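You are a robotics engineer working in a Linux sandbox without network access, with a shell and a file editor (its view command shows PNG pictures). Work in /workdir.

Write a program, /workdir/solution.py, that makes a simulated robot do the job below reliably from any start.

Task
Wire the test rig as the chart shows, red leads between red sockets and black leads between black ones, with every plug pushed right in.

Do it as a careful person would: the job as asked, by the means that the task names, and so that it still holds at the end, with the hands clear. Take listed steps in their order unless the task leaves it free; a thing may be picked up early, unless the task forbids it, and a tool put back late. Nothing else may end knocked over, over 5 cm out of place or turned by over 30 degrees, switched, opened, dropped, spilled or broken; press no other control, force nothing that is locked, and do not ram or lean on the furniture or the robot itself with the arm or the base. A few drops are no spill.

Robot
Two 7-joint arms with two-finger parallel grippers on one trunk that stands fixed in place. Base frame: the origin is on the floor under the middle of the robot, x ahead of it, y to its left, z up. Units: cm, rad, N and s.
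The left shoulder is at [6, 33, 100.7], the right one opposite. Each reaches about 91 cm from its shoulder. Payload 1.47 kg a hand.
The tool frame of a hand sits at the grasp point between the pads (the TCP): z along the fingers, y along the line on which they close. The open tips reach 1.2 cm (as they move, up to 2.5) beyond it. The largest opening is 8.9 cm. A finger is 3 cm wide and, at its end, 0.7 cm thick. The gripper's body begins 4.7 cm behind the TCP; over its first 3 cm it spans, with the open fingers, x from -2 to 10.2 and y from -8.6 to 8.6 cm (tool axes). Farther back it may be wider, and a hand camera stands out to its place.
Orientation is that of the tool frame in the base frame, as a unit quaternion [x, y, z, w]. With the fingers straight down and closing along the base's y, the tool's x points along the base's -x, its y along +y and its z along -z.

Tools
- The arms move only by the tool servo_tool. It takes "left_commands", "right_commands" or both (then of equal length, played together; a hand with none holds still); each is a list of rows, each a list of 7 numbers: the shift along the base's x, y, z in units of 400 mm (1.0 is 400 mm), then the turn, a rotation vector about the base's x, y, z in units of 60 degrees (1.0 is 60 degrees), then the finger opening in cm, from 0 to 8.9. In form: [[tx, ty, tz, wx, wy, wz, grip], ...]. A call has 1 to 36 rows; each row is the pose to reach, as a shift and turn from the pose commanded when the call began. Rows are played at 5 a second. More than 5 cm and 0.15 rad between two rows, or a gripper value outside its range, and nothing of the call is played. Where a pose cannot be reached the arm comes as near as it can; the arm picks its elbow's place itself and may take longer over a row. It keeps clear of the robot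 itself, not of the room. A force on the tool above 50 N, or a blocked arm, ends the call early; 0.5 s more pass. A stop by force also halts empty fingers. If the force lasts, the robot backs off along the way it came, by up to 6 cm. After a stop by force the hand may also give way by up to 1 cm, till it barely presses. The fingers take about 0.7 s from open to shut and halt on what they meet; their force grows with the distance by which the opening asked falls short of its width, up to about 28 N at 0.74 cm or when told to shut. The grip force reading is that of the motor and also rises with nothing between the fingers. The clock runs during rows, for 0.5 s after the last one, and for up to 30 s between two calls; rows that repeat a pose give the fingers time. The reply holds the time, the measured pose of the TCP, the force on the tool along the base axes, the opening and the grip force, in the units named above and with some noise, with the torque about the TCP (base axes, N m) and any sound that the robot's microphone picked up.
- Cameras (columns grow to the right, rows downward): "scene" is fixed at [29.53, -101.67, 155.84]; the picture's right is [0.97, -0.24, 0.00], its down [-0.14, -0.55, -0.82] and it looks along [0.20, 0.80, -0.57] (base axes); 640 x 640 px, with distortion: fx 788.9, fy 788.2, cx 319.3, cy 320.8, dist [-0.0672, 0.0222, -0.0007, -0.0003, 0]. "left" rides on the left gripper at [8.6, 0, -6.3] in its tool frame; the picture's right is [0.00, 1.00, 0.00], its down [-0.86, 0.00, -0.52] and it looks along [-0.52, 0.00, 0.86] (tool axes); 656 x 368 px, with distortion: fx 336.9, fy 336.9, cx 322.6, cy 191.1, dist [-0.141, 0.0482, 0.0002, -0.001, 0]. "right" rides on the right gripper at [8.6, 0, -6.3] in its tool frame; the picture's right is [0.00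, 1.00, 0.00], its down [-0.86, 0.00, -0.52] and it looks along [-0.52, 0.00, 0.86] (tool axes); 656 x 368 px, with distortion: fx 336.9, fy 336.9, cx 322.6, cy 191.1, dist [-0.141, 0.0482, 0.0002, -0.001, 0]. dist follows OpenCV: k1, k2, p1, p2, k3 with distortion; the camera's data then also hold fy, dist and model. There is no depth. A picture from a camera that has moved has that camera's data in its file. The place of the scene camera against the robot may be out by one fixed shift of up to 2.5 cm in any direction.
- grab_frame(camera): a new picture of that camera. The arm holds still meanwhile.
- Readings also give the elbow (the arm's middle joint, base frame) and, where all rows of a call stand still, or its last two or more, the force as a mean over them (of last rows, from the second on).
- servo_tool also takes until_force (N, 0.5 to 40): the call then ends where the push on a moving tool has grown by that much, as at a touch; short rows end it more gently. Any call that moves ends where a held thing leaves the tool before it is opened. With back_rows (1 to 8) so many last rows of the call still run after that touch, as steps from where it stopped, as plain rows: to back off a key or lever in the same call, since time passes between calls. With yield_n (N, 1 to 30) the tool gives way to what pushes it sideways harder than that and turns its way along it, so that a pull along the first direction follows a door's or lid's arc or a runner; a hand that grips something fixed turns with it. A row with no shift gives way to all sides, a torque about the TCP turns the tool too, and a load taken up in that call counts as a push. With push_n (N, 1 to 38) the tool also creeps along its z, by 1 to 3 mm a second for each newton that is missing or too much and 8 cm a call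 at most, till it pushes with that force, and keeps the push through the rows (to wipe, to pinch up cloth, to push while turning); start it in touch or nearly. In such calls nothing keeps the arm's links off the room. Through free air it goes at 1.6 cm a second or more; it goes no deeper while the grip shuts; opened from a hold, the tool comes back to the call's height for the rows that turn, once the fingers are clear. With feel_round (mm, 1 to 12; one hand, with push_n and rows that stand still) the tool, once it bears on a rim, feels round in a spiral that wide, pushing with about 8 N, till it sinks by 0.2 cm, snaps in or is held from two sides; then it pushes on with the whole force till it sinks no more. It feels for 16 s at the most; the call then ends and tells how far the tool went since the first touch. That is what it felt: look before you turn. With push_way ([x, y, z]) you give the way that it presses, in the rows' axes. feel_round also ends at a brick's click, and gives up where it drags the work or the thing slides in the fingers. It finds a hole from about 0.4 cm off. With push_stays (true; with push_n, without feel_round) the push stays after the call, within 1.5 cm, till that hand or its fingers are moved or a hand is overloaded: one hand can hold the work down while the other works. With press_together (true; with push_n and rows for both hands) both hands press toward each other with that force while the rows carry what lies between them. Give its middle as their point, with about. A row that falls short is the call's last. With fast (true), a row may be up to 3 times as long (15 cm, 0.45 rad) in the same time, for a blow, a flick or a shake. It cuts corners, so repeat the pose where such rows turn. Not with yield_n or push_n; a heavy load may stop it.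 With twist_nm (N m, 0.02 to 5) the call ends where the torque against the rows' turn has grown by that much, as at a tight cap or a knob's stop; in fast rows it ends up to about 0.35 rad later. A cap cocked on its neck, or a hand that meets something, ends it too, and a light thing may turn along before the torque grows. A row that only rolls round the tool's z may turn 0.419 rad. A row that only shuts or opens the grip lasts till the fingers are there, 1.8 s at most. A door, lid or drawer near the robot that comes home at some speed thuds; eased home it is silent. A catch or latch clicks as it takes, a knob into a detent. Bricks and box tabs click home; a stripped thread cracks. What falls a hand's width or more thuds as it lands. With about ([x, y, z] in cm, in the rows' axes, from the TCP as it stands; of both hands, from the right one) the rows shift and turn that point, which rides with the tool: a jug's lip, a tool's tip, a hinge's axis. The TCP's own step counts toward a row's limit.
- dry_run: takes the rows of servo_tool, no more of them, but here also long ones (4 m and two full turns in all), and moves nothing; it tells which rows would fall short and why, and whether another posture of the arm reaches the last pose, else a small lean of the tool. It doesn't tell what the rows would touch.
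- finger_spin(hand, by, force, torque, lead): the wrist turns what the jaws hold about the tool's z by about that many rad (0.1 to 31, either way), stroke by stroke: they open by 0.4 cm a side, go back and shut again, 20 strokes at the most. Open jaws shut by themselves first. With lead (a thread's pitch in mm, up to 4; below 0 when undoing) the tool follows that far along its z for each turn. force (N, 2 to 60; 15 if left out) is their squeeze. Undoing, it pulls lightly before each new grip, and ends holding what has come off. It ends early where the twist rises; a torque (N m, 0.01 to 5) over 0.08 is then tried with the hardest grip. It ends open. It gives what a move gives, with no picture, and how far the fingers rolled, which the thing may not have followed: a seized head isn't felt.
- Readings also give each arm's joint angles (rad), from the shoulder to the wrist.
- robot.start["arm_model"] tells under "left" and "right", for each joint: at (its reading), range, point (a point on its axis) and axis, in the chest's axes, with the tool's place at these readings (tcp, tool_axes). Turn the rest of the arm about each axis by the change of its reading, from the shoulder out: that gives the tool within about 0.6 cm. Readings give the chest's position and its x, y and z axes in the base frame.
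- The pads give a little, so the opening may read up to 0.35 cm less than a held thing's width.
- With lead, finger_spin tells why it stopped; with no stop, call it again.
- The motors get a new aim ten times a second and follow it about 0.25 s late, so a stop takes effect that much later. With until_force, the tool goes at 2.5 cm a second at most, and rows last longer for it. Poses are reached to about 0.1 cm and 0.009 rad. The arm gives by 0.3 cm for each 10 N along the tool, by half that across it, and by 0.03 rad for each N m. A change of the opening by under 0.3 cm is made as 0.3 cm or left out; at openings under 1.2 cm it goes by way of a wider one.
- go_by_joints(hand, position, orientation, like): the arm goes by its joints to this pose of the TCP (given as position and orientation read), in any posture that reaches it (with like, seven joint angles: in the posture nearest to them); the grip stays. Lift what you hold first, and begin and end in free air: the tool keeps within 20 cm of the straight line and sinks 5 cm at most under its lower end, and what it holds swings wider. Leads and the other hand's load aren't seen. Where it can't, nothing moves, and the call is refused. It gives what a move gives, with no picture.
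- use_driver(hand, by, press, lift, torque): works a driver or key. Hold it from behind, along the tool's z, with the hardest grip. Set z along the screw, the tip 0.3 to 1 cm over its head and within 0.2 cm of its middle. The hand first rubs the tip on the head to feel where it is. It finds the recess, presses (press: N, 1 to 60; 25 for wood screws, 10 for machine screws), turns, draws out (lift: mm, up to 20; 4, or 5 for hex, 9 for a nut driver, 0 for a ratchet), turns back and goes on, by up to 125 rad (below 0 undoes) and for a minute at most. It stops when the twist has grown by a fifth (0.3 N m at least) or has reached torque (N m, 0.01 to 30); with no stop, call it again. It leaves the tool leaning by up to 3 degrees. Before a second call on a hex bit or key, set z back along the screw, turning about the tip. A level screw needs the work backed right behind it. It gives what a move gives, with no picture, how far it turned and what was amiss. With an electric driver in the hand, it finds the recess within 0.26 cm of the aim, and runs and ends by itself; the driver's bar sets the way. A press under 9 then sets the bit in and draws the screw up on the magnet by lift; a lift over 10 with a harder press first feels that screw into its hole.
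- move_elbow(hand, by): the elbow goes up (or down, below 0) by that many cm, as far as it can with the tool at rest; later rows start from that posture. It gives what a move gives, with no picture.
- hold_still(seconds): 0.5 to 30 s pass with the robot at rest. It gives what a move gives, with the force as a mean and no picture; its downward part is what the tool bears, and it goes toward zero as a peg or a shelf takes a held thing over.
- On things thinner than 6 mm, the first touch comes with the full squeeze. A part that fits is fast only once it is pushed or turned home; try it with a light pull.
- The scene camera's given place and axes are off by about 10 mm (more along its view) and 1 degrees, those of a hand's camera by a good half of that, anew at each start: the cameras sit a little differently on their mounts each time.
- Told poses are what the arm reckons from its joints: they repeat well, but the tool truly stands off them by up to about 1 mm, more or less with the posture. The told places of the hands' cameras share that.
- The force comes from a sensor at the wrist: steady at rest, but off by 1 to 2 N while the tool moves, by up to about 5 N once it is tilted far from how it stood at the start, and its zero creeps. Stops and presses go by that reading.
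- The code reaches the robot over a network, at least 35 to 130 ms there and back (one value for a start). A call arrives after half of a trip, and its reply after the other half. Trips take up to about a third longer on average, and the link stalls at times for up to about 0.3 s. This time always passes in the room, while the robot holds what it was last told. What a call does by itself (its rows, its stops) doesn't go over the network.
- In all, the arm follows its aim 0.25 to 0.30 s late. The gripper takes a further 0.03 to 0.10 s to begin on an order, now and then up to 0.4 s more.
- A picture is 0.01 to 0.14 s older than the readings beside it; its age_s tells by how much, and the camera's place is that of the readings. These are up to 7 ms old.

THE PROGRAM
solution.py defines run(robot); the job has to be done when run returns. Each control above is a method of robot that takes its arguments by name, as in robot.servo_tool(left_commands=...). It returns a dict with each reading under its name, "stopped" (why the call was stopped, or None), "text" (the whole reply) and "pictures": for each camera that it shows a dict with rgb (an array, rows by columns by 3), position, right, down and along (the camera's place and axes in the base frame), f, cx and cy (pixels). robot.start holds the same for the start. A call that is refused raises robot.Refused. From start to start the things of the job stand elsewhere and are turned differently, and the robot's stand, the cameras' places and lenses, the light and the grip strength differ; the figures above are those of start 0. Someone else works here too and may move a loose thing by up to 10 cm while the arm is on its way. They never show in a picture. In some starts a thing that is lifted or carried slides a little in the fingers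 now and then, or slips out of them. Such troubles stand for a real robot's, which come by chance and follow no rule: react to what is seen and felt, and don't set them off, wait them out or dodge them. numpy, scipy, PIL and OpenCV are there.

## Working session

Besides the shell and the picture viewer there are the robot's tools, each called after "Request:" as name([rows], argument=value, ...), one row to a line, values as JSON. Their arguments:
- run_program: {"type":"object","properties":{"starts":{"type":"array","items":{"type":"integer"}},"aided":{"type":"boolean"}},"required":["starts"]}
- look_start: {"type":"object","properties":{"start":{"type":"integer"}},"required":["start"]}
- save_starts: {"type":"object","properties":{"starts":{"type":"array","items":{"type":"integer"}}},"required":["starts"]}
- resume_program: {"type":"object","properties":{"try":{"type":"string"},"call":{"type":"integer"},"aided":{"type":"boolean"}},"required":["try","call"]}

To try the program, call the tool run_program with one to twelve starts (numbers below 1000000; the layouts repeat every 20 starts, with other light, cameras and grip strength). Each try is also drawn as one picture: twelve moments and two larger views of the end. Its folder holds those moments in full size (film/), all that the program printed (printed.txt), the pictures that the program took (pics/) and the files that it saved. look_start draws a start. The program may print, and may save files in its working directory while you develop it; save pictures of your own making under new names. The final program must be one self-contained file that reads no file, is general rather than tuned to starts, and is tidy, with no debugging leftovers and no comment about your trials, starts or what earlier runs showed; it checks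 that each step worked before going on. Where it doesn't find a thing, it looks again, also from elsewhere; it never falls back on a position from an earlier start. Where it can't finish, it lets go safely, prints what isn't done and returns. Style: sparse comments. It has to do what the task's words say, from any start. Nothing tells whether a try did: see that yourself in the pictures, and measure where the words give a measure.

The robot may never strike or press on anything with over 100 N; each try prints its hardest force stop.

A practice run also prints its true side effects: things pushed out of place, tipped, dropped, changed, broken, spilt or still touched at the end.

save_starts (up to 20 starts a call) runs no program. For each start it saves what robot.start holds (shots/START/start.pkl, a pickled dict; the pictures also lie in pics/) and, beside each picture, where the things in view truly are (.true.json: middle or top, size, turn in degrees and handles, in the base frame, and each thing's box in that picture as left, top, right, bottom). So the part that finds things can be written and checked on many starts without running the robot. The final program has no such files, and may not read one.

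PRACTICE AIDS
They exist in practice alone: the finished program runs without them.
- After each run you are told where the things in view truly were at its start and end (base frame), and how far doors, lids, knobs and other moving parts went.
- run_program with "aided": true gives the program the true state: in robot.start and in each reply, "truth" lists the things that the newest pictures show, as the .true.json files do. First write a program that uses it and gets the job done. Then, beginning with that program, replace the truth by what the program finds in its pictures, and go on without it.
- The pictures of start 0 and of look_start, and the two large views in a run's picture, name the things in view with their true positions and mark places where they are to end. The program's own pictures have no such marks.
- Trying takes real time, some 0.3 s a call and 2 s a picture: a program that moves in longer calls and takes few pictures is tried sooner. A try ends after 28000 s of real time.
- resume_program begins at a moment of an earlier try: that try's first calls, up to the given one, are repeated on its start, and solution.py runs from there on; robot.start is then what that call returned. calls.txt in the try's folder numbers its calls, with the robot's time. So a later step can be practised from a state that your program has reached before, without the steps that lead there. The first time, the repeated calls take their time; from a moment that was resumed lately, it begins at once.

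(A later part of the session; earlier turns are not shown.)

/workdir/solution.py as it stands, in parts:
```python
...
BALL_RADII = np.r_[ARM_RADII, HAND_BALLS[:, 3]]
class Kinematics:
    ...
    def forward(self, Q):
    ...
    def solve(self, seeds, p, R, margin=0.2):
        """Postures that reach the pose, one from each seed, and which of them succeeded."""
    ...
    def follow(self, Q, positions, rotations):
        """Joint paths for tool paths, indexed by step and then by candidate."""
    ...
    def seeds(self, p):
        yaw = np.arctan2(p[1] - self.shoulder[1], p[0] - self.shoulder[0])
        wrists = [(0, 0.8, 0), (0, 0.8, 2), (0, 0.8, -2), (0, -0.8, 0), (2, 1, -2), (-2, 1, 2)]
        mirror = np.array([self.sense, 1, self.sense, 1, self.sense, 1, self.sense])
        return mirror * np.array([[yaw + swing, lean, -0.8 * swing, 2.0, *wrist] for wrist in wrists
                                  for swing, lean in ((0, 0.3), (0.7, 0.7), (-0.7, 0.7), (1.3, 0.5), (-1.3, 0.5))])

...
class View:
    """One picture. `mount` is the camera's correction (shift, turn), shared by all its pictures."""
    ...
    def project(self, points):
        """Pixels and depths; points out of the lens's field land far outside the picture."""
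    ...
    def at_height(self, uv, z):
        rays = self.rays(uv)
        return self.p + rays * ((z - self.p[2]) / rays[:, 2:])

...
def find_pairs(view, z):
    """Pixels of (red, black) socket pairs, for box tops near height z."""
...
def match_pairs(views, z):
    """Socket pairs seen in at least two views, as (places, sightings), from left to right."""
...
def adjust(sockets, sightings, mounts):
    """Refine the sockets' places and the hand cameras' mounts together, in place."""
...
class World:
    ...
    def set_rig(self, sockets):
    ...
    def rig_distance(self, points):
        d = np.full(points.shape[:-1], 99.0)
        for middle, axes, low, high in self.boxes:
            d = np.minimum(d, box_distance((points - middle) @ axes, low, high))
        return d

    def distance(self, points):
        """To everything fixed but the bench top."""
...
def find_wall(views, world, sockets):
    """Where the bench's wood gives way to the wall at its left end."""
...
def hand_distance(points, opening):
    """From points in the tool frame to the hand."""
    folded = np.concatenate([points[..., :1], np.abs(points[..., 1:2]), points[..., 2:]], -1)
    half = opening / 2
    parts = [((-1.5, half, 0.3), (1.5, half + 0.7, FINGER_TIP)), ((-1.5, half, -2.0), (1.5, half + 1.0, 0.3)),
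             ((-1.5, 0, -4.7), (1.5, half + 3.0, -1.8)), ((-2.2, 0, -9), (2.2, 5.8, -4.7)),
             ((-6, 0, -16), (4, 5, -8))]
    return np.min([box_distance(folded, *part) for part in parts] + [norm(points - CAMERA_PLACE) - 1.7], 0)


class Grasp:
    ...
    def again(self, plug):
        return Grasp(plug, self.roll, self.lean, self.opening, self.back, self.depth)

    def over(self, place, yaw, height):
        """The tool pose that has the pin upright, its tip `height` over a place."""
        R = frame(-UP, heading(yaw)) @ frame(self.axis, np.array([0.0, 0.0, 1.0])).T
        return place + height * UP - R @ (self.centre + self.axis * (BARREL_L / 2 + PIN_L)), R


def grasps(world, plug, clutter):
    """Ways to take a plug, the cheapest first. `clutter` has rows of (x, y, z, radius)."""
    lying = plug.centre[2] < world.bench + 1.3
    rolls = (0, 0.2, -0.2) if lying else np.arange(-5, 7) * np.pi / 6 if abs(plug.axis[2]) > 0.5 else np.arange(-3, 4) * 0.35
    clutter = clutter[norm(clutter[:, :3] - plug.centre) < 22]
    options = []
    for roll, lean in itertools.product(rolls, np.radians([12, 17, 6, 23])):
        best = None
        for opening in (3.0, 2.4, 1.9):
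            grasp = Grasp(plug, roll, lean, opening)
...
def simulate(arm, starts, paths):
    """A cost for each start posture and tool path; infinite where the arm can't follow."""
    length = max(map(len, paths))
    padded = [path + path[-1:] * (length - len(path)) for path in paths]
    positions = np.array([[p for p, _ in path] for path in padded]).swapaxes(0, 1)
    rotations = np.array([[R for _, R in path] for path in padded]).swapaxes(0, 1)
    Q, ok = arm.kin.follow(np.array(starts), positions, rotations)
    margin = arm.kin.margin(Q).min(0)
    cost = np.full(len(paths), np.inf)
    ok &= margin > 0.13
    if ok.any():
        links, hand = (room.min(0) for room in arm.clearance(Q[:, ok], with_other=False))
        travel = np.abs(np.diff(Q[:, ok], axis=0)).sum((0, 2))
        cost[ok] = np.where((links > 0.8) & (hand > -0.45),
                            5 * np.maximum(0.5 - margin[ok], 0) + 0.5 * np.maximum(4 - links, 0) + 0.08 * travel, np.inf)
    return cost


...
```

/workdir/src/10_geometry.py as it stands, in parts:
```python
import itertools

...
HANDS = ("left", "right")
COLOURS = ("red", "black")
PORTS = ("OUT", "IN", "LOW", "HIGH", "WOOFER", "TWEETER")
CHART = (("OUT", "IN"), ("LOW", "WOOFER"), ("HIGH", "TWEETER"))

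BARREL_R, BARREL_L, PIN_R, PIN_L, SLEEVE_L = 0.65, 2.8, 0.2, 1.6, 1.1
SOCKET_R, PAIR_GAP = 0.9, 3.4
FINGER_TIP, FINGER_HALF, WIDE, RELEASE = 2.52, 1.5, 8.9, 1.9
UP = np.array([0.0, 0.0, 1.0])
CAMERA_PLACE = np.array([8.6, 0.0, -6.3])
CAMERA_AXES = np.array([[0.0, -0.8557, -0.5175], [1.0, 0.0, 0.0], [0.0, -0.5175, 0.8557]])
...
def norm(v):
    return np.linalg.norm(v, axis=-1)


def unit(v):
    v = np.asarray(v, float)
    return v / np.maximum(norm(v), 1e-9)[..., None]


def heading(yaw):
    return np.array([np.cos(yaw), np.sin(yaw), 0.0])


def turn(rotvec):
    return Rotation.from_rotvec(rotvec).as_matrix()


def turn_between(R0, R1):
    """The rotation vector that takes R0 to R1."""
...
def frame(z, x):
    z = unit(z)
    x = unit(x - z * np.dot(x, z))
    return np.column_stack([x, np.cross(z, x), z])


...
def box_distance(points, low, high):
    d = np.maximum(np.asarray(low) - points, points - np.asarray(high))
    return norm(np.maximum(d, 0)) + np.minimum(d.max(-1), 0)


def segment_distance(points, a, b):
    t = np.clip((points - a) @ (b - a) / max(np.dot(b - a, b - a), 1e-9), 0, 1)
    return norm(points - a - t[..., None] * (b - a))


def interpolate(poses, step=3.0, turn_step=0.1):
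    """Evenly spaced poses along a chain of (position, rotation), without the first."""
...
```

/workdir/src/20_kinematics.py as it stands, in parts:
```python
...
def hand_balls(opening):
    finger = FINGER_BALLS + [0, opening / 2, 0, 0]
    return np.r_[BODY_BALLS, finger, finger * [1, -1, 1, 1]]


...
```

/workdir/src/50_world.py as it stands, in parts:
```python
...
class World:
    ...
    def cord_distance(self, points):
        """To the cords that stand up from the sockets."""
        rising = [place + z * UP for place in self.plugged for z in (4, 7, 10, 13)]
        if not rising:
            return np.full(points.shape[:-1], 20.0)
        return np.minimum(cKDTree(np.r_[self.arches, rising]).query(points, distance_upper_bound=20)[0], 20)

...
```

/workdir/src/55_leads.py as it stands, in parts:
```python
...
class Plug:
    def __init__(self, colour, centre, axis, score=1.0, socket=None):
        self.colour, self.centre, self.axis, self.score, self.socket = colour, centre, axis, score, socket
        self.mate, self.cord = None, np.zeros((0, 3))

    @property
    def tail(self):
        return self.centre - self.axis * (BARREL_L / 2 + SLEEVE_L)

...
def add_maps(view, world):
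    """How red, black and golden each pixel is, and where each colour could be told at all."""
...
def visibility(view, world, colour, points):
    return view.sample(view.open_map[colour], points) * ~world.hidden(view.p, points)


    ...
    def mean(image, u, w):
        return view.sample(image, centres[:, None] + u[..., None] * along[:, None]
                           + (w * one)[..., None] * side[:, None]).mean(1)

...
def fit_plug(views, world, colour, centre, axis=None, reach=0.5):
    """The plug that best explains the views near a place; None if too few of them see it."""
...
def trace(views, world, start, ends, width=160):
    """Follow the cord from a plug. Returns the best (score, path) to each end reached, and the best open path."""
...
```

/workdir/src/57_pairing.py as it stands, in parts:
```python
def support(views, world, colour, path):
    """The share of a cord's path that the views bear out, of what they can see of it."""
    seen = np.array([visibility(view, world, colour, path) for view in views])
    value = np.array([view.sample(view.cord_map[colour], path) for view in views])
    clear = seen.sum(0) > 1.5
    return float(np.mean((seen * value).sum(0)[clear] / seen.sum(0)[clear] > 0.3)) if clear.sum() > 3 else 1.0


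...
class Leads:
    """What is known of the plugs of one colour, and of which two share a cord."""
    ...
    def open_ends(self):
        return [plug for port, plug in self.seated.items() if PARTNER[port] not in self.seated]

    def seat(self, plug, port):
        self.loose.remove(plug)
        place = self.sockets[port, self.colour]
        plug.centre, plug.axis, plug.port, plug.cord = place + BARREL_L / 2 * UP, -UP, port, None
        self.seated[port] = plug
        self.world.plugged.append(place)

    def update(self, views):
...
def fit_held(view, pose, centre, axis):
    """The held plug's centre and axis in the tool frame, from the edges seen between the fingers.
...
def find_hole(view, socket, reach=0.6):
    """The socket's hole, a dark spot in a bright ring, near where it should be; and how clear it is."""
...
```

View /workdir/v/a.png

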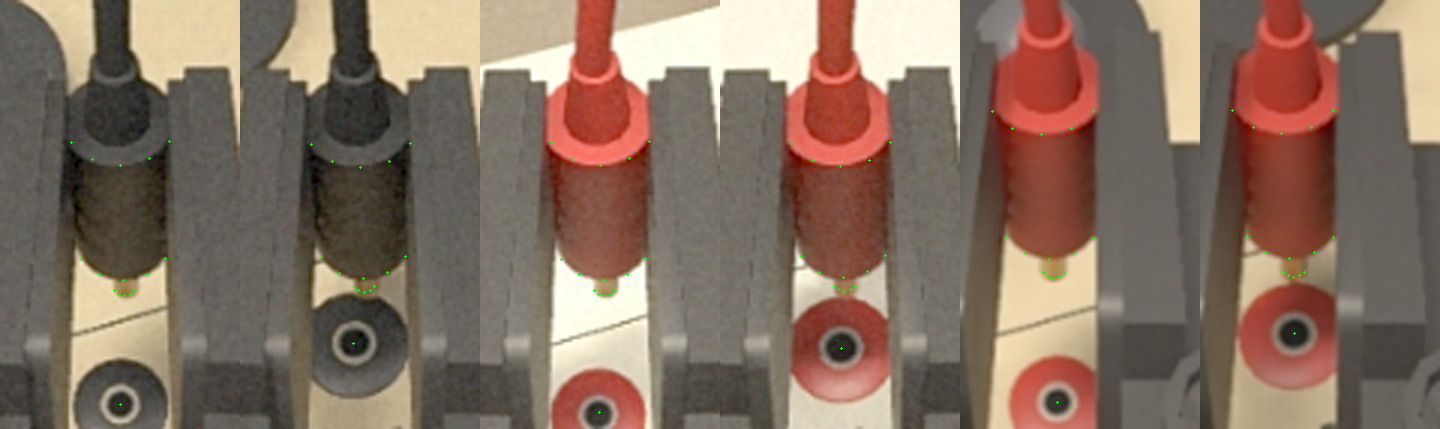

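```bash
cd /workdir; python3 - <<'E'
s=open('src/10_geometry.py').read()
s=s.replace('''("HIGH", "TWEETER"))
''','''("HIGH", "TWEETER"))
PARTNER = {**dict(CHART), **{b: a for a, b in CHART}}
''')
open('src/10_geometry.py','w').write(s)
s=open('src/55_leads.py').read()
s=s.replace('''score=1.0, socket=None):
        self.colour, self.centre, self.axis, self.score, self.socket = colour, centre, axis, score, socket
        self.mate, self.cord = None, np.zeros((0, 3))
''','''score=1.0):
        self.colour, self.centre, self.axis, self.score = colour, centre, axis, score
        self.port, self.mate, self.surety, self.cord = None, None, 0.0, None
        self.failed = []
''')
open('src/55_leads.py','w').write(s)
E
cat > src/60_arm.py <<'E'
# ---------------------------------------------------------------- moving

class Trouble(Exception):
    """A step that did not work; the job takes another look and tries again."""


class Arm:
    def __init__(self, job, hand):
        self.job, self.hand, self.world = job, hand, job.world
        start = job.robot.start
        self.kin = Kinematics(start["arm_model"][hand], np.array(start["chest position"], float))
        self.mount = np.zeros(6)
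        self.grip = float(np.clip(self.read("gripper_width"), 0, WIDE))
        self.other, self.parked = None, self.q

    def read(self, name):
        return np.array(self.job.readings[f"{self.hand}_{name}"], float)

    @property
    def q(self):
        return self.read("joint angles")

    @property
    def pose(self):
        return self.read("position"), Rotation.from_quat(self.read("orientation")).as_matrix()

    @property
    def width(self):
        return float(self.read("gripper_width"))

    def look(self):
        picture = self.job.call("grab_frame", camera=self.hand)["pictures"][self.hand]
        return View(picture, self.mount, self.hand, self.width)

    def clearance(self, Q, planning=False):
        """For each posture, the room left round the links, round the hand, and to standing cords.

        In planning, the other arm is taken to be parked and the fingers to be nearly shut.
        """
        balls = self.kin.balls(Q.reshape(-1, 7), RELEASE if planning else self.grip)
        room = np.minimum(self.world.distance(balls), balls[..., 2] - self.world.bench + 0.4)
        post = self.kin.shoulder
        room[:, 8:] = np.minimum(room[:, 8:], segment_distance(balls[:, 8:], post - 27 * UP, post + 3 * UP) - 8)
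        theirs = self.other.kin.balls(self.other.parked if planning else self.other.q, WIDE)[0]
        theirs = cKDTree(np.r_[theirs[:LINKS + 5], self.other.kin.shoulder[None]])
        room = np.minimum(room, theirs.query(balls, distance_upper_bound=30)[0] - 7.5) - BALL_RADII
        cords = self.world.cord_distance(balls[:, 9:LINKS + len(BODY_BALLS) + 4]) - BALL_RADII[9:LINKS + len(BODY_BALLS) + 4]
        return [part.min(1).reshape(Q.shape[:-1]) for part in (room[:, :LINKS], room[:, LINKS:], cords)]

    def comfort(self, Q):
        """A cost that grows near joint limits and obstacles."""
        return 6 * np.maximum(0.55 - self.kin.margin(Q), 0) + 0.35 * np.maximum(5 - self.clearance(Q)[0], 0)

    def postures(self, p, R, planning=False):
        """Clear postures that reach the pose."""
        Q, ok = self.kin.solve(np.r_[self.q[None], self.kin.seeds(p)], p, R)
        Q = Q[ok & (self.kin.margin(Q) > 0.15)]
        if not len(Q):
            return Q
        links, hand, _ = self.clearance(Q, planning)
        elbow = self.kin.forward(Q)[2][:, 3]
        Q = Q[(links > 1.2) & (hand > 0.3) & (elbow[:, 2] > self.kin.shoulder[2] + 3)]
        return Q[[i for i in range(len(Q)) if not (np.abs(Q[:i] - Q[i]).max(1) < 0.25).any()]]

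    def play(self, poses, grip=None, **options):
        """Go through the poses; the reason is returned if the move was stopped."""
        if grip is not None:
            self.grip = float(grip)
        for first in range(0, len(poses), 36):
            p0, R0 = self.pose
            rows = [[*map(float, np.r_[(p - p0) / 40, turn_between(R0, R) / (np.pi / 3)]), self.grip]
                    for p, R in poses[first:first + 36]]
            reply = self.job.call("servo_tool", **{f"{self.hand}_commands": rows}, **options)
            if reply["stopped"]:
                return reply["stopped"]
            if norm(poses[first + len(rows) - 1][0] - self.pose[0]) > 1.5:
                return "the arm fell short"
        return None

    def through(self, waypoints, grip=None, step=3.0, **options):
        return self.play(interpolate([self.pose] + list(waypoints), step), grip, **options)

    def move(self, p, R=None, grip=None, step=3.0, **options):
        return self.through([(np.array(p, float), self.pose[1] if R is None else R)], grip, step, **options)

    def set_grip(self, grip):
        if grip != self.grip:
            self.play([self.pose], grip)

    def end_of(self, poses, hand_room=0.3):
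        """The posture in which the tool path would end; None if it can't be followed safely."""
        path, ok = self.kin.follow(self.q[None], [p for p, _ in poses], [R for _, R in poses])
        path = np.r_[self.q[None], path[:, 0]]
        links, hand, cords = self.clearance(path)
        margin = self.kin.margin(path)
        if (ok[0] and margin.min() > min(0.12, margin[0] - 0.02) and links.min() > min(1.0, links[0] - 0.2)
                and hand.min() > min(hand_room, hand[0] - 0.2) and cords.min() > min(0.5, cords[[0, -1]].min() - 1)):
            return path[-1]
        return None

    def joint_route(self, goal):
        """Joint waypoints to a posture that keep the hand well over the bench; None if none is found."""
        def rooms(Q):
            height = self.kin.balls(Q, self.grip)[:, LINKS:, 2] - self.world.bench
            return np.array([part.min() for part in self.clearance(Q)] + [height.min()])

        def clear(a, b):
            return (rooms(np.linspace(a, b, int(np.abs(b - a).max() / 0.08) + 2)) > need).all()

        ends = np.array([self.q, goal])
        need = np.minimum([1.5, 3.0, 1.5, 20.0], rooms(ends) - [0.3, 0.3, 0.5, 1.0])
        if clear(*ends):
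            return ends
        random = np.random.default_rng(0)
        for spread in np.linspace(0.1, 0.8, 250):
            via = np.clip(ends.mean(0) + spread * random.normal(size=7), self.kin.low + 0.3, self.kin.high - 0.3)
            if (rooms(via[None]) > need).all() and clear(ends[0], via) and clear(via, ends[1]):
                return np.array([ends[0], via, ends[1]])
        return None

    def take_posture(self, goal):
        route = self.joint_route(goal)
        if route is None:
            return False
        for a, b in zip(route[:-1], route[1:]):
            hops = int(np.ceil(np.max(np.abs(b - a) / [1.1, 0.8, 1.1, 0.8, 1.2, 1.0, 3.2])))
            for q in np.linspace(a, b, hops + 1)[1:]:
                p, R = (x[0] for x in self.kin.forward(q)[:2])
                try:
                    reply = self.job.call("go_by_joints", hand=self.hand, position=p.tolist(),
                                          orientation=Rotation.from_matrix(R).as_quat().tolist(), like=q.tolist())
                except self.job.robot.Refused:
                    return False
                if reply["stopped"]:
                    return False
        return True

    def go(self, poses):
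        """Bring the empty hand to the handiest of some poses in free air; False if it reaches none."""
        lines = []
        for rank, (p, R) in enumerate(poses):
            angle = norm(turn_between(self.pose[1], R))
            if angle < 2.0:
                line = interpolate([self.pose, (p, R)], 4.0, 0.13)
                end = self.end_of(line, 2.5)
                if end is not None:
                    lines.append((self.comfort(end[None])[0] + 0.4 * angle + 0.12 * rank, line))
        lines.sort(key=lambda option: option[0])
        if lines and lines[0][0] < 1.8:
            return self.play(lines[0][1]) is None
        found = [(rank, q) for rank, (p, R) in enumerate(poses) for q in self.postures(p, R)]
        if found:
            ranks, Q = map(np.array, zip(*found))
            cost = (self.comfort(Q) + 0.4 * norm(Q - self.q) + 0.12 * ranks
                    + 0.5 * np.abs(Q[:, 4]) + 0.3 * np.abs(Q[:, 2]))
            start = self.q
            if any(self.take_posture(q) for q in Q[np.argsort(cost)[:3]]):
                return True
            if np.abs(self.q - start).max() > 0.02:
                return False
        return bool(lines) and self.play(lines[0][1]) is None

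    def look_from(self, eye, target, yaws=(0, 0.4, -0.4, 0.8, -0.8, 1.3, -1.3)):
        """A picture of `target` from `eye`, its top toward one of the yaws; None if out of reach."""
        eye = np.array(eye, float)
        along = unit(np.asarray(target, float) - eye)
        rotations = [frame(along, np.cross(along, heading(yaw))) @ CAMERA_AXES.T for yaw in yaws]
        return self.look() if self.go([(eye - R @ CAMERA_PLACE, R) for R in rotations]) else None

    def park(self):
        p = self.kin.shoulder + ([22, -1, 15] if self.hand == "left" else [24, -14, 15])
        if norm(self.pose[0] - p) > 2 and self.go([(p, frame(-UP, heading(yaw))) for yaw in (0.3, -0.3, 0.9, -0.9)]):
            self.parked = self.q


E
cat > src/70_plan.py <<'E'
# ---------------------------------------------------------------- planning

LOOK_HEIGHT, SHOULDER_ROOM = 11.0, 0.4
REACH = BARREL_L / 2 + PIN_L


def hand_distance(points, opening):
    """From points in the tool frame to the hand."""
    folded = np.concatenate([points[..., :1], np.abs(points[..., 1:2]) - opening / 2, points[..., 2:]], -1)
    balls = hand_balls(opening)
    balls = balls[balls[:, 2] < -1]
    return np.min([box_distance(folded, (-FINGER_HALF, 0, -0.8), (FINGER_HALF, 0.7, FINGER_TIP)),
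                   box_distance(folded, (-0.7, 0, -1.8), (0.7, 1.35, 1.8)),
                   (norm(points[..., None, :] - balls[:, :3]) - balls[:, 3]).min(-1)], 0)


class Grasp:
    """The hand on a plug's barrel, leaning toward its cord, the fingers just short of its shoulder.

    `depth` is how far the fingertips pass the plug's axis. `centre` and `axis` are in the tool frame.
    """

    def __init__(self, plug, roll, lean, opening, depth):
        self.style, self.opening, self.cost = (roll, lean, opening, depth), opening, 0.0
        a = plug.axis
        inward = turn(a * roll) @ frame(a, -UP + [1e-3, 0, 0])[:, 0]
        self.R = frame(np.cos(lean) * inward + np.sin(lean) * a, -a)
        along = BARREL_L / 2 - SHOULDER_ROOM - FINGER_TIP * np.sin(lean) - FINGER_HALF * np.cos(lean)
        inset = depth - FINGER_TIP * np.cos(lean) - FINGER_HALF * abs(np.sin(lean))
        self.p = plug.centre + along * a + inset * inward
        self.retreat = -inward
        self.centre, self.axis = (plug.centre - self.p) @ self.R, a @ self.R

    @property
    def tip(self):
        return self.centre + REACH * self.axis

    def contact(self):
        """The length of the barrel that lies between the pads."""
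        line = self.centre + np.linspace(-0.5, 0.5, 28)[:, None] * BARREL_L * self.axis
        return BARREL_L * np.mean((np.abs(line[:, 0]) < FINGER_HALF) & (line[:, 2] < FINGER_TIP - 0.03))

    def shoulder_room(self):
        """How far the barrel stands out beyond the fingers."""
        corners = np.array([[-FINGER_HALF, 0, FINGER_TIP], [-FINGER_HALF, 0, -0.8]])
        return BARREL_L / 2 - ((corners - self.centre) @ self.axis).max()

    def tip_room(self, world):
        tips = self.p + np.array([[x, side * (self.opening / 2 + y), FINGER_TIP] for x in (-1.5, 0, 1.5)
                                  for side in (-1, 1) for y in (0, 0.7)]) @ self.R.T
        return np.minimum(tips[:, 2] - world.bench, world.rig_distance(tips)).min()

    def over(self, place, yaw, height):
        """The tool pose that has the pin upright, its tip `height` over a place."""
        R = frame(-UP, heading(yaw)) @ frame(self.axis, UP).T
        return place + height * UP - R @ self.tip, R

    def sighting(self, place, yaw, height):
        """The pose with the pin upright and its tip `height` up the camera's line of sight to a place."""
        p, R = self.over(place, yaw, 0)
        ray = R @ (self.tip - CAMERA_PLACE)
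        return p + ray * height / ray[2], R

    def hover(self, socket, yaw):
        return self.sighting(socket + 1.6 * heading(yaw), yaw, 3.0)

    def lying(self, place, yaw):
        """The tool pose that has the plug level at a place, with the hand over it."""
        R = frame(heading(yaw), -UP) @ frame(self.axis, UP).T
        return place - R @ self.centre, R


def clutter_near(plug, plugs, bench):
    """Rows of (x, y, z, radius, harm) for the plugs and cords round a plug."""
    rows = [np.zeros((0, 5))]
    for other in plugs:
        if other is not plug:
            line = other.centre + np.outer([-2, -0.8, -0.4, 0, 0.4, 0.8, 1.8, 2.4, 2.8], other.axis)
            rows.append(np.c_[line, [0.3] + [BARREL_R] * 5 + [PIN_R] * 3, [3] + [5] * 5 + [3] * 3])
        if other.cord is not None and len(other.cord) > 1:
            cord = np.r_[other.cord, 0.5 * (other.cord[1:] + other.cord[:-1])]
            if other is plug or other.mate is plug:
                cord = cord[norm(cord - plug.tail) > 2.5]
            low = cord[:, 2] < bench + 0.7
            cord[low, 2] = bench + 0.2
            rows.append(np.c_[cord, np.full(len(cord), 0.2), np.where(low, 2.5, 1.2)])
    rows = np.concatenate(rows)
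    return rows[norm(rows[:, :3] - plug.centre) < 18]


def grasps(world, plug, clutter, least_contact=1.0):
    """Ways to take a plug, the cheapest first."""
    lying = plug.centre[2] < world.bench + 1.3
    rolls = (np.array([0, 0.1, -0.1, 0.18, -0.18, 0.26, -0.26]) if lying
             else np.arange(-5, 7) * np.pi / 6 if abs(plug.axis[2]) > 0.5 else np.arange(-4, 5) * 0.3)
    styles = [(4 * abs(lean - 0.18) + (2.0 if lying else 0.2) * abs(roll), roll, lean)
              for roll in rolls for lean in (0.18, 0.09, 0.02, 0.28, 0.4)]
    options = []
    for base, roll, lean in sorted(styles):
        if options and base > min(grasp.cost for grasp in options) + 1.0:
            break
        found = []
        for opening, depth in itertools.product((3.0, 2.4, 1.9), (0.8, 0.57, 0.45, 0.33, 0.22)):
            grasp = Grasp(plug, roll, lean, opening, depth)
            contact = grasp.contact()
            grasp.cost = base + 0.4 * (3 - opening) + 1.2 * max(0, 2 - contact) + 2.5 * max(0, 0.57 - depth)
            if contact < least_contact or grasp.tip_room(world) < 0.03 or any(g.cost <= grasp.cost for g in found):
                continue
            way = grasp.p + np.arange(0, 8, 1.3)[:, None, None] * grasp.retreat
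            balls = hand_balls(opening)
            centres = way + balls[:, :3] @ grasp.R.T
            room = np.minimum(world.distance(centres), centres[..., 2] - world.bench) - balls[:, 3]
            room = room[:, balls[:, 2] < 1.5].min()
            if room < 0.15:
                continue
            grasp.cost += 2.5 * max(0, 0.6 - room)
            grasp.cost += sum(1.5 / (1 + 10 * norm((np.array(grasp.style) - style) * [1, 1, 0.2, 0.6]))
                              for style in plug.failed)
            if len(clutter):
                local = (clutter[:, :3] - way) @ grasp.R
                gap = np.minimum(hand_distance(local, opening).min(0),
                                 box_distance(local[0], (-1.5, -opening / 2, -1), (1.5, opening / 2, FINGER_TIP)))
                grasp.cost += (clutter[:, 4] * np.clip((0.1 + 1.3 * clutter[:, 3] - gap) / 0.4, 0, 1)).max()
            found.append(grasp)
        if found:
            options.append(min(found, key=lambda grasp: grasp.cost))
    return sorted(options, key=lambda grasp: grasp.cost)


def carry_route(grasp, end, high, swing=0):
    """Waypoints from the grasp to a pose, crossing at a given height."""
    lifted = grasp.p + 4 * grasp.retreat
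    raised, arrived = (np.r_[p[:2], max(high, p[2])] for p in (lifted, end[0]))
    route = [(lifted, grasp.R), (raised, grasp.R)]
    if swing:
        route.append((0.7 * raised + 0.3 * arrived, turn(swing * UP) @ grasp.R))
    return route + [(arrived, end[1]), end]


def way_out(pose, yaw):
    """Waypoints that take the open fingers off a seated plug."""
    p, R = pose
    return [(p - 4.5 * heading(yaw) + 0.4 * UP, R), (p - 9 * heading(yaw) + 12 * UP, R)]


def simulate(arm, starts, paths):
    """A cost for each start posture and tool path; infinite where the arm can't follow."""
    length = max(map(len, paths))
    padded = [path + path[-1:] * (length - len(path)) for path in paths]
    positions = np.array([[p for p, _ in path] for path in padded]).swapaxes(0, 1)
    rotations = np.array([[R for _, R in path] for path in padded]).swapaxes(0, 1)
    Q, ok = arm.kin.follow(np.array(starts), positions, rotations)
    margin = arm.kin.margin(Q).min(0)
    cost = np.full(len(paths), np.inf)
    ok &= margin > 0.13
    if ok.any():
        links, hand, cords = (room.min(0) for room in arm.clearance(Q[:, ok], planning=True))
        travel = np.abs(np.diff(Q[:, ok], axis=0)).sum((0, 2))
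        strain = 5 * np.maximum(0.5 - margin[ok], 0) + 0.5 * np.maximum(4 - links, 0) + 0.08 * travel
        cost[ok] = np.where((links > 0.8) & (hand > 0), strain + 0.4 * np.clip(0.5 - cords, 0, 3), np.inf)
    return cost


Plan = namedtuple("Plan", "cost arm posture grasp yaw swing")


def best_plan(arms, options, ways):
    """The best arm, posture, grasp and way on; ways(grasp) lists (cost, yaw, swing, waypoints)."""
    best = None
    for grasp, (arm, extra) in itertools.product(options, arms):
        if best is not None and best.cost < grasp.cost + extra + 1.2:
            continue
        look = (grasp.p + LOOK_HEIGHT * grasp.retreat, grasp.R)
        postures = arm.postures(*look, planning=True)[:12] if norm(grasp.p - arm.kin.shoulder) < 92 else []
        routes = [(cost, yaw, swing, interpolate([look, (grasp.p, grasp.R)] + route, 5.0, 0.2))
                  for cost, yaw, swing, route in ways(grasp)] if len(postures) else []
        choices = list(itertools.product(routes, postures))
        if choices:
            cost = simulate(arm, [posture for _, posture in choices], [route[3] for route, _ in choices])
            cost += np.array([route[0] for route, _ in choices]) + grasp.cost + extra
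            route, posture = choices[cost.argmin()]
            if np.isfinite(cost.min()) and (best is None or cost.min() < best.cost):
                best = Plan(cost.min(), arm, posture, grasp, route[1], route[2])
    return best


def ways_to_socket(grasp, socket, facing):
    ways = []
    for offset, swing in itertools.product((0, 0.3, -0.3, 0.6, -0.6, 0.9, -0.9), (0, 1.5, -1.5)):
        yaw = facing + offset
        route = carry_route(grasp, grasp.hover(socket, yaw), socket[2] + 9, swing)
        angle = norm(turn_between(route[-3][1], route[-2][1]))
        if angle < 2.6 and not (swing and angle > norm(turn_between(grasp.R, route[-1][1])) - 0.5):
            seated = grasp.over(socket, yaw, -PIN_L)
            ways.append((0.8 * offset ** 2 + 0.3 * abs(swing), yaw, swing, route + [seated] + way_out(seated, yaw)))
    return ways


E
cat > src/80_job.py <<'E'
# ---------------------------------------------------------------- the job

MAX_FAILURES = 10


class Job:
    def __init__(self, robot):
        self.robot, self.readings, self.heard_snap = robot, dict(robot.start), False
        self.world = World(wall=200.0)
        self.arms = {hand: Arm(self, hand) for hand in HANDS}
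        self.left, self.right = self.arms["left"], self.arms["right"]
        self.left.other, self.right.other = self.right, self.left
        self.busy = self.right
        # Until the wall has been seen, only the room that the left arm already takes is known to be free.
        self.world.wall = float(max((self.left.kin.balls(self.left.q, WIDE)[0, :, 1] + BALL_RADII).max(), 47.0))
        self.sockets = {}
        self.leads = {colour: Leads(colour, self.world, self.sockets) for colour in COLOURS}
        self.failures = {(link, colour): 0 for link in CHART for colour in COLOURS}
        self.bench_heights = []

    def call(self, name, **arguments):
        reply = getattr(self.robot, name)(**arguments)
        self.readings.update(reply)
        self.heard_snap |= any(line.startswith("heard") and "snap" in line for line in reply["text"].splitlines())
        return reply

    def use(self, arm):
        arm.other.park()
        self.busy = arm
        return arm

    def arm_choices(self):
        return [(self.busy, 0.0), (self.busy.other, 0.4)]

    def plugs(self):
        return [plug for leads in self.leads.values() for plug in leads.loose + list(leads.seated.values())]

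    # ------------------------------------------------------------ looking

    def look_round(self, y, variant=0, arm=None):
        """Four pictures of the sockets and the bench before them, round one place along the row."""
        world = self.world
        y = min(y + (0, -13, 13, 0, -25, 25)[variant % 6], world.wall - 27)
        if arm is None:
            arm = self.busy if abs(y - self.busy.kin.shoulder[1]) < 46 else self.busy.other
        self.use(arm).set_grip(WIDE)
        side = 1 if arm.pose[0][1] > y else -1
        shift = 3.0 * (variant % 3 == 1) - 3.0 * (variant % 3 == 2)
        views = [arm.look_from([world.row - back + shift, y + side * dy, world.bench + 37],
                               [world.row - aim - 5 * (variant % 6 == 3), y + side * dy * 0.7, world.bench])
                 for back, aim, dy in ((20, 10, 9), (4, 11, 9), (4, 11, -9), (20, 12, -9))]
        return [view for view in views if view is not None]

    def survey(self):
        """Find the sockets, calibrate both hand cameras on them, and find the leads."""
        world, top = self.world, self.world.bench + 6.7
        views = [View(self.robot.start["pictures"][hand], arm.mount, hand, arm.grip) for hand, arm in self.arms.items()]
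        first = [view.at_height(pixels, top)[0, 0] for view in views for pixels in find_pairs(view, top)]
        if first:
            world.row = float(np.median(first))
        for arm in self.arms.values():
            arm.move(np.r_[arm.pose[0][:2], max(arm.pose[0][2], top + 26)], grip=WIDE)
        for variant in range(5):
            views += self.look_round(-16, variant, self.right) + self.look_round(22, variant, self.left)
            pairs = match_pairs(views, top)
            if len(pairs) == len(PORTS):
                break
            world.row = float(np.median([places[0, 0] for places, _ in pairs])) if pairs else 45.0 + 7 * variant
        else:
            raise Trouble(f"{len(pairs)} of {len(PORTS)} socket pairs were found")
        sightings = []
        for port, (places, seen) in zip(PORTS, pairs):
            for k, colour in enumerate(COLOURS):
                self.sockets[port, colour] = places[k]
                sightings += [(view, (port, colour), pixels[k]) for view, pixels in seen]
        error = adjust(self.sockets, sightings, {hand: arm.mount for hand, arm in self.arms.items()})
        for view in views:
            view.place(view.mount)
        world.set_rig(self.sockets)
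        self.bench_heights.append(world.bench)
        wall = find_wall(views, world, self.sockets)
        if wall is not None:
            world.wall = wall - 0.5
        dev("survey", self, error, wall)
        self.take_in(views)

    def take_in(self, views):
        if len(views) < 2:
            return
        for leads in self.leads.values():
            leads.update(views)
            for a, b in CHART:
                if a in leads.seated and b in leads.seated:
                    self.follow_arch(views, leads, leads.seated[a], leads.seated[b])
        cords = [plug.cord for plug in self.plugs() if plug.port and plug.cord is not None]
        self.world.arches = np.concatenate([np.zeros((0, 3))] + cords)
        dev("seen", self, views)

    def follow_arch(self, views, leads, a, b):
        in_sight = min(sum(visibility(view, self.world, a.colour, end.tail[None])[0] for view in views) for end in (a, b))
        if in_sight > 1.5 and (a.cord is None or support(views, self.world, a.colour, a.cord) < 0.8):
            arrivals, path = trace(views, self.world, a, [b] + leads.loose)
            a.cord = arrivals[b][1] if b in arrivals else path
            dev("arch", a, b, arrivals)

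    # ------------------------------------------------------------ handling a plug

    def look_closer(self, arm, plug, grasp):
        """Check from close by that the plug is still there, and refine its place."""
        views = [arm.look()]
        if arm.move(grasp.p + 3.5 * grasp.retreat, grasp.R, until_force=5):
            raise Trouble("something is in the way over a plug")
        views.append(arm.look())
        for view in views:
            add_maps(view, self.world)
        near = fit_plug(views, self.world, plug.colour, plug.centre, plug.axis, 0.4)
        dev("near", plug, near)
        if near is None or near.score < 0.55 or norm(near.centre - plug.centre) > 1.3 or near.axis @ plug.axis < 0.93:
            raise Trouble("a plug is no longer where it was seen")
        ray = unit(near.centre - views[1].p)
        centre, axis = near.centre + 0.6 * ray * ((plug.centre - near.centre) @ ray), unit(near.axis + 0.5 * plug.axis)
        lowest = self.world.bench + BARREL_R
        if centre[2] < lowest + 0.22 and abs(axis[2]) < 0.1 and ray[2] < -0.5:
            centre, axis = centre + ray * (lowest - centre[2]) / ray[2], unit(axis * [1, 1, 0])
        plug.centre, plug.axis = centre, axis

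    def take(self, plug, plan):
        """Grip a plug as planned; returns the grasp as it was made."""
        arm = self.use(plan.arm)
        arm.set_grip(plan.grasp.opening)
        try:
            if not arm.take_posture(plan.posture):
                raise Trouble("the arm found no way to a plug")
            try:
                self.look_closer(arm, plug, plan.grasp)
                return self.close_on(arm, plug, Grasp(plug, *plan.grasp.style))
            except Trouble:
                arm.set_grip(plan.grasp.opening)
                arm.move(plan.grasp.p + LOOK_HEIGHT * plan.grasp.retreat, until_force=8)
                raise
        except Trouble:
            plug.failed.append(plan.grasp.style)
            raise

    def close_on(self, arm, plug, grasp):
        room = grasp.tip_room(self.world)
        feel = room < 0.25 and grasp.retreat[2] > 0.9
        goal = grasp.p - (room + 0.35) * feel * grasp.retreat
        way = interpolate([arm.pose, (grasp.p + 2.2 * grasp.retreat, grasp.R), (grasp.p + 0.9 * grasp.retreat, grasp.R)])
        touched = arm.play(way + interpolate([way[-1], (goal, grasp.R)], 0.25), until_force=3)
        short = (arm.pose[0] - grasp.p) @ grasp.retreat
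        dev("touch", touched, short, room, feel)
        if touched and short > grasp.style[3] - 0.12:
            raise Trouble("the fingers met something before they were round the plug")
        if touched and abs(short + room) < 0.25 and plug.centre[2] < self.world.bench + 0.8:
            self.bench_heights.append(self.world.bench + short + room + 0.1)
            self.world.bench = float(np.median(self.bench_heights))
        if touched or feel:
            arm.move(arm.pose[0] + (0.08 if touched else -short) * grasp.retreat)
        arm.set_grip(0)
        if not 1.05 < arm.width < 1.45:
            raise Trouble(f"the fingers closed to {arm.width:.1f} cm, which is not a plug's width")
        grasp.p, grasp.R = arm.pose
        grasp.centre, grasp.axis = (plug.centre - grasp.p) @ grasp.R * [1, 0, 1], unit(plug.axis @ grasp.R * [1, 0, 1])
        return grasp

    def line_up(self, arm, grasp, socket, yaw):
        """Measure the held plug and the hole in one picture; returns the hole's place."""
        for _ in range(3):
            if not 1.05 < arm.width < 1.45:
                raise Trouble("a plug slipped out of the fingers")
            view, before = arm.look(), grasp.tip
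            centre, axis, clear = fit_held(view, arm.pose, grasp.centre, grasp.axis)
            tilt = np.arccos(min(1.0, axis @ grasp.axis))
            hole, plain = find_hole(view, socket)
            dev("held", centre - grasp.centre, axis, tilt, clear, hole - socket, plain)
            if clear.sum() < 1.4:
                raise Trouble("the plug in the fingers can't be made out")
            grasp.centre, grasp.axis = centre, axis
            if norm(grasp.tip - before) < 0.25 and tilt < 0.1:
                break
            if arm.move(*grasp.hover(socket, yaw), until_force=8):
                raise Trouble("the hand met something over a socket")
        return hole if plain > 0.45 else socket

    def insert(self, arm, grasp, socket, yaw):
        hole = self.line_up(arm, grasp, socket, yaw)
        # Coming down the line of sight makes up for the one thing that the picture can't tell.
        way = interpolate([arm.pose, grasp.sighting(hole, yaw, 2.0), grasp.sighting(hole, yaw, 0.7)], 1.0)
        way += interpolate([way[-1], grasp.sighting(hole, yaw, 0.05), grasp.over(hole, yaw, -PIN_L - 0.4)], 0.2)
        level = grasp.over(hole, yaw, 0)[0][2]
        self.heard_snap = False
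        arm.play(way, until_force=4)
        dev("first", arm.pose[0] - grasp.over(hole, yaw, 0)[0])
        if arm.pose[0][2] > level + 1.0:
            raise Trouble("the plug met something before it reached its socket")
        for force, options in ((25, {"feel_round": 4}), (33, {})):
            arm.play([arm.pose] * 8, push_n=force, push_way=[0, 0, -1], **options)
            depth = level - arm.pose[0][2]
            dev("pushed", arm, depth, self.heard_snap)
            if self.heard_snap and depth > 0.6:
                return
            if depth < 0.6:
                break
        if depth > PIN_L - 0.3 and arm.move(arm.pose[0] + 1.0 * UP, step=0.15, until_force=3) and level - arm.pose[0][2] > PIN_L - 0.3:
            return
        raise Trouble("a plug did not go home")

    def lay_down(self, arm, grasp, plug):
        """Put a held plug down on open bench, and lift the hand."""
        world, (p, R) = self.world, arm.pose
        high = max(p[2] + 3, world.bench + 13)
        arm.move(np.r_[p[:2], high], until_force=12)
        clutter = clutter_near(plug, [other for other in self.plugs() if other not in (plug, plug.mate)], world.bench)
        options = []
        for x, dy, yaw in itertools.product(world.row - np.array([12, 15, 18]), (0, 4, -4, 9, -9), np.arange(8) * np.pi / 4):
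            place = np.array([x, min(plug.centre[1] + dy, world.wall - 14), world.bench + BARREL_R])
            pose = grasp.lying(place, yaw)
            crowd = max(0, 3.5 - norm(clutter[:, :3] - place).min(initial=9)) + max(0, 7.5 - world.rig_distance(place))
            pull = norm(place - 3 * heading(yaw) - plug.mate.tail) - 30 if plug.mate and plug.mate.port else 0
            options.append((crowd + max(pull, 0) + 0.08 * norm(place - plug.centre) + 0.8 * abs(np.cos(yaw))
                            + 0.5 * norm(turn_between(R, pose[1])) - 0.4 * heading(yaw) @ plug.axis, place, yaw, pose))
        for _, place, yaw, (goal, turned) in sorted(options, key=lambda option: option[0])[:60]:
            route = [(np.r_[goal[:2], high], turned), (goal + 1.0 * UP, turned)]
            if arm.end_of(interpolate([arm.pose] + route)) is not None:
                if arm.through(route, until_force=10) is None:
                    arm.move(goal - 0.2 * UP, step=0.3, until_force=3)
                plug.centre, plug.axis = place, heading(yaw)
                break
        arm.set_grip(2.6)
        p, R = arm.pose
        arm.through([(p - 4 * R[:, 2], R), (np.r_[(p - 4 * R[:, 2])[:2], high + 3], R)], until_force=8)

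    def plug_in(self, plug, port, plan):
        arm, socket = plan.arm, self.sockets[port, plug.colour]
        dev("plan", plug, port, plan)
        grasp = self.take(plug, plan)
        try:
            stopped = arm.through(carry_route(grasp, grasp.hover(socket, plan.yaw), socket[2] + 9, plan.swing),
                                  until_force=10)
            if stopped:
                raise Trouble(f"carrying a plug: {stopped}")
            self.insert(arm, grasp, socket, plan.yaw)
        except Trouble:
            self.lay_down(arm, grasp, plug)
            raise
        self.leads[plug.colour].seat(plug, port)
        arm.set_grip(RELEASE)
        arm.through(way_out(arm.pose, plan.yaw), until_force=6)

    def rake(self, plug):
        """Draw a plug out from the foot of a unit with the shut fingers; False if that can't be done."""
        world = self.world
        gap = float(world.rig_distance(plug.centre))
        away = unit([world.rig_distance(plug.centre + d) - gap for d in np.eye(3) * [0.1, 0.1, 0]])
        options = []
        for roll, side in itertools.product((0.3, 0.45, 0.6), (1, -1)):
            grasp = Grasp(plug, 0, 0, 0.0, 0)
            grasp.R = frame(-np.cos(roll) * UP - np.sin(roll) * away, side * np.cross(UP, away))
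            tip = plug.centre - away * min(2.1, gap - 0.95)
            tip[2] = world.bench + 0.7 * np.sin(roll)
            grasp.p, grasp.retreat, grasp.cost = tip - FINGER_TIP * grasp.R[:, 2], -grasp.R[:, 2], roll
            balls = hand_balls(0)
            if (world.rig_distance(grasp.p + balls[:, :3] @ grasp.R.T) - balls[:, 3]).min() > 0.15:
                options.append(grasp)
        stroke = away * (8.0 - max(gap - 0.8, 2.3))
        plan = best_plan(self.arm_choices(), options, lambda g: [(0, 0, 0, [(g.p + stroke, g.R), (g.p + stroke + 12 * UP, g.R)])])
        dev("rake", plug, gap, plan)
        if plan is None:
            return False
        arm, grasp = self.use(plan.arm), plan.grasp
        arm.set_grip(0)
        if not arm.take_posture(plan.posture):
            return False
        if arm.move(grasp.p + 2.5 * grasp.retreat, grasp.R, until_force=4) is None:
            arm.move(grasp.p - 0.3 * grasp.retreat, step=0.3, until_force=3)
            arm.move(arm.pose[0] + stroke + 0.03 * UP, until_force=12)
        arm.move(arm.pose[0] + 12 * unit(UP + grasp.retreat), until_force=8)
        return True

    def shift(self, plug):
        """Move a plug that can't be brought in from where it lies."""
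        world = self.world
        if world.rig_distance(plug.centre) < 6.5 and plug.centre[2] < world.bench + 3 and self.rake(plug):
            return
        clutter = clutter_near(plug, self.plugs(), world.bench)
        reversed_plug = Plug(plug.colour, plug.centre, -plug.axis)
        reversed_plug.failed = plug.failed
        options = [(grasp, way) for way in (plug, reversed_plug) for grasp in grasps(world, way, clutter, 0.6)[:4]]
        plan = best_plan(self.arm_choices(), [grasp for grasp, _ in options],
                         lambda g: [(0, 0, 0, [(g.p + 4 * g.retreat + 8 * UP, g.R)])])
        dev("shift", plug, plan)
        if plan is None:
            raise Trouble("a plug lies out of reach")
        raise Trouble("shift is not written yet")

    # ------------------------------------------------------------ the order of work

    def plan_for(self, plug, port, options):
        socket, facing = self.sockets[port, plug.colour], self.world.facing[port, plug.colour]
        return best_plan(self.arm_choices(), options[:6], lambda grasp: ways_to_socket(grasp, socket, facing))

    def grasps_of(self, plug, without=None):
        others = [other for other in self.plugs() if other is not without]
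        return grasps(self.world, plug, clutter_near(plug, others, self.world.bench))

    def finish_lead(self, end):
        plug = end.mate
        if plug is None or (end.surety < 0.7 and self.failures[self.current] < 3):
            raise Trouble(f"the other end of a {end.colour} lead was not found")
        self.focus = 0.7 * plug.centre[1] + 0.3 * end.centre[1]
        plan = self.plan_for(plug, PARTNER[end.port], self.grasps_of(plug))
        if plan is None or plan.grasp.cost > 3.5:
            self.shift(plug)
            raise Trouble("a plug had to be moved first")
        self.plug_in(plug, PARTNER[end.port], plan)
        self.focus = 0.5 * (plug.centre[1] + end.centre[1])

    def beginnings(self, leads):
        """Ways to begin a lead of one colour: (cost, link, plug, port, grasps)."""
        links = [link for link in CHART if not any(port in leads.seated for port in link)]
        groups = []
        for plug in leads.loose:
            if plug.mate is None or (plug.mate.port is None and [plug.mate, plug] not in groups):
                groups.append([plug] if plug.mate is None else [plug, plug.mate])

        def misfit(link, group):
            middle = np.mean([self.sockets[port, leads.colour][1] for port in link])
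            return (np.mean([plug.centre[1] for plug in group]) - middle - 10) ** 2 + 1e4 * (len(group) == 1)

        count = min(len(links), len(groups))
        matches = min((list(zip(some, others)) for some in itertools.combinations(links, count)
                       for others in itertools.permutations(groups, count)),
                      key=lambda match: sum(misfit(*pair) for pair in match))
        for link, group in matches:
            if self.failures[link, leads.colour] >= MAX_FAILURES:
                continue
            for plug in group:
                options, mate = self.grasps_of(plug), plug.mate
                later = self.grasps_of(mate, plug)[:1] if mate else []
                cost = (options[0].cost if options else 12) + 0.4 * min([4] + [grasp.cost for grasp in later])
                cost += 0.015 * abs(plug.centre[1] - self.focus) + 0.3 * self.failures[link, leads.colour]
                # The arch stands free of twist when the plugs keep their sides.
                on_left = mate is not None and (plug.centre - mate.centre) @ np.cross(plug.axis + mate.axis, UP) > 0
                yield cost + 1.2 * on_left, link, plug, link[1], options
                yield cost + 0.5 + 1.2 * (not on_left), link, plug, link[0], options

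    def start_lead(self):
        choices = sorted((choice for leads in self.leads.values() for choice in self.beginnings(leads)),
                         key=lambda choice: choice[0])
        if not choices:
            raise Trouble("no free lead was found")
        best = None
        for cost, link, plug, port, options in choices[:8]:
            if best is not None and best[0] < cost + 1.5:
                break
            plan = self.plan_for(plug, port, options)
            if plan is not None and (best is None or cost + plan.cost - options[0].cost < best[0]):
                best = (cost + plan.cost - options[0].cost, link, plug, port, plan)
        _, link, plug, port, plan = best or (*choices[0][:4], None)
        self.current, self.focus = (link, plug.colour), plug.centre[1] - 5
        if plan is None:
            self.shift(plug)
            raise Trouble("a plug had to be moved first")
        self.plug_in(plug, port, plan)
        self.focus = 0.5 * (self.focus + plug.centre[1])

    def undone(self):
        return [(link, colour) for link, colour in self.failures
                if not all(port in self.leads[colour].seated for port in link)]

    def work(self):
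        self.survey()
        self.focus = self.busy.pose[0][1]
        while True:
            todo = [task for task in self.undone() if self.failures[task] < MAX_FAILURES]
            if not todo:
                return
            begun = [((link, colour), self.leads[colour].seated[port]) for link, colour in todo
                     for port in link if port in self.leads[colour].seated]
            self.current, variant = begun[0][0] if begun else todo[0], 0
            try:
                if begun:
                    self.finish_lead(begun[0][1])
                else:
                    self.start_lead()
            except Trouble as trouble:
                print(f"{'-'.join(self.current[0])}, {self.current[1]}: {trouble}")
                variant = self.failures[self.current] if "not found" in str(trouble) else 0
                self.failures[self.current] += 1
            self.take_in(self.look_round(self.focus, variant))


def run(robot):
    job = Job(robot)
    try:
        job.work()
    except Trouble as trouble:
        print(trouble)
    for arm in job.arms.values():
        arm.park()
    for link, colour in job.undone():
        print(f"Not done: the {colour} lead from {link[0]} to {link[1]}.")
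E
sed -i 's/^import itertools$/import itertools\nfrom collections import namedtuple/' src/10_geometry.py
cat > dev/devwrap.py <<'E'

# ---- development only
import time as _time, pickle as _pickle, sys as _sys, os as _os, glob as _glob
np.set_printoptions(precision=2, suppress=True, linewidth=220)
class _Log:
    def __init__(s, robot):
        s.r = robot; s.start = robot.start; s.Refused = robot.Refused; s.n = 0; s.t0 = _time.time()
    def __getattr__(s, name):
        f = getattr(s.r, name)
        def g(**k):
            try: r = f(**k)
            except s.Refused as e:
                print('  # refused', name, e); raise
            s.n += 1
            h = k.get('hand') or k.get('camera') or ('left' if 'left_commands' in k else 'right')
            if name == 'grab_frame':
                fs = sorted(_glob.glob('pics/*.png'))
                print(f'  #{s.n} look {h} {_os.path.basename(fs[-1]) if fs else ""}')
                _Log.pics += 1
            else:
                ex = {a: b for a, b in k.items() if not a.endswith('commands') and a not in ('hand', 'position', 'orientation', 'like', 'push_way')}
                print(f"  #{s.n} {name[:5]} {h} n{len(k.get(h + '_commands', []))} {ex or ''} t{r['time']} real{_time.time() - s.t0:.0f} p{r[h + '_position']} F{r[h + '_contact_force']} w{r[h + '_gripper_width']} q{np.array(r[h + '_joint angles'])}",
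                      ('dq %.2f' % np.abs(np.array(k['like']) - r[h + '_joint angles']).max()) if 'like' in k else '', (r['stopped'] or '')[:110],
                      [l for l in r['text'].split('\n') if ':' not in l or l.split(':')[0].startswith(('sound', 'heard', 'feel'))] or '')
            return r
        return g
_Log.pics = 0
def _p(p): return 'None' if p is None else f'{p.colour[0]}{p.centre}{p.axis}{p.score:.2f}'
def _plan(p): return 'None' if p is None else f'{p.arm.hand} cost {p.cost:.2f} grasp {p.grasp.cost:.2f} style {np.array(p.grasp.style)} yaw {p.yaw:.2f} swing {p.swing}'
def _draw(v, plugs):
    im = v.rgb.copy()
    P = lambda x: np.clip(v.project(np.array(x))[0], -2000, 2000).round().astype(np.int32)
    for k, p in enumerate(plugs):
        if p.cord is not None:
            uv = P(p.cord); uv = uv[uv[:, 0] > -900]
            for q in uv: cv2.circle(im, tuple(q), 1, (0, 255, 255) if p.colour == 'red' else (0, 255, 0), -1)
        a = P([p.centre - p.axis * 1.35, p.centre + p.axis * 1.35, p.tip])
        if (a > -900).all():
            cv2.line(im, tuple(a[0]), tuple(a[1]), (255, 255, 255), 1); cv2.circle(im, tuple(a[2]), 3, (0, 0, 255), 1)
    return im
_seen = [0]
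def dev(what, *a):
    if what == 'survey':
        job = a[0]
        print('SURVEY', a[1:], job.world.bench, job.left.mount, job.right.mount)
        _pickle.dump(dict(sockets=job.sockets, wall=job.world.wall, mounts={h: x.mount for h, x in job.arms.items()}), open('state.pkl', 'wb'))
    elif what == 'seen':
        job, views = a; _seen[0] += 1
        print('SEEN', _seen[0], 'views', len(views), 'bench %.2f' % job.world.bench)
        for L in job.leads.values():
            ends = L.open_ends() + L.loose
            for i, p in enumerate(ends):
                print('     ', i, p.port or '', _p(p), 'mate', ends.index(p.mate) if p.mate in ends else None, '%.1f' % p.surety, 'cord', None if p.cord is None else len(p.cord))
        ims = [_draw(v, job.plugs()) for v in views[-8:]]
        if len(ims) % 2: ims.append(ims[0] * 0)
        cv2.imwrite(f'seen{_seen[0]:02d}.jpg', np.vstack([np.hstack(ims[i:i + 2]) for i in range(0, len(ims), 2)])[:, :, ::-1])
        _pickle.dump(dict(leads={c: (L.loose, L.seated) for c, L in job.leads.items()} and {c: [dict(centre=p.centre, axis=p.axis, port=p.port, score=p.score, cord=p.cord) for p in L.loose + list(L.seated.values())] for c, L in job.leads.items()},
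                          q={h: x.q for h, x in job.arms.items()}, parked={h: x.parked for h, x in job.arms.items()}, bench=job.world.bench), open(f'seen{_seen[0]:02d}.pkl', 'wb'))
    elif what == 'arch': print('ARCH', a[0].colour, a[0].port, [(e.port or _p(e), round(v[0], 2)) for e, v in a[2].items()], 'OK' if a[1] in a[2] else 'NOT FOLLOWED')
    elif what == 'near': print('NEAR', _p(a[0]), '->', _p(a[1]))
    elif what == 'plan': print('PLAN', a[1], _p(a[0]), _plan(a[2]))
    elif what == 'rake': print('RAKE', _p(a[0]), a[1], _plan(a[2]))
    elif what == 'shift': print('SHIFT', _p(a[0]), _plan(a[1]))
    elif what == 'pushed': print('PUSHED %.2f' % a[1], a[2])
    elif what == 'touch': print('TOUCH', bool(a[0]), np.array(a[1:]))
    else: print(what.upper(), *[np.round(x, 2) if isinstance(x, (float, np.ndarray)) else x for x in a])
_run = run
def run(robot):
    out = _sys.stdout
    _sys.stdout = open('log.txt', 'w', buffering=1)
    try:
        _run(_Log(robot))
    finally:
        _sys.stdout = out
        L = open('log.txt').read().splitlines()
        print('snaps', sum(l.startswith('PUSHED') and 'True' in l for l in L), 'troubles', sum(l.startswith(('OUT-', 'LOW-', 'HIGH-')) for l in L), *[l for l in L if l.startswith('Not done')])
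E
cat > dev/build.sh <<'E'
#!/bin/sh
cd /workdir; cat src/*.py dev/devwrap.py > solution.py; python3 -m py_compile solution.py && echo built
E
chmod +x dev/build.sh; dev/build.sh
```

```text
built
```

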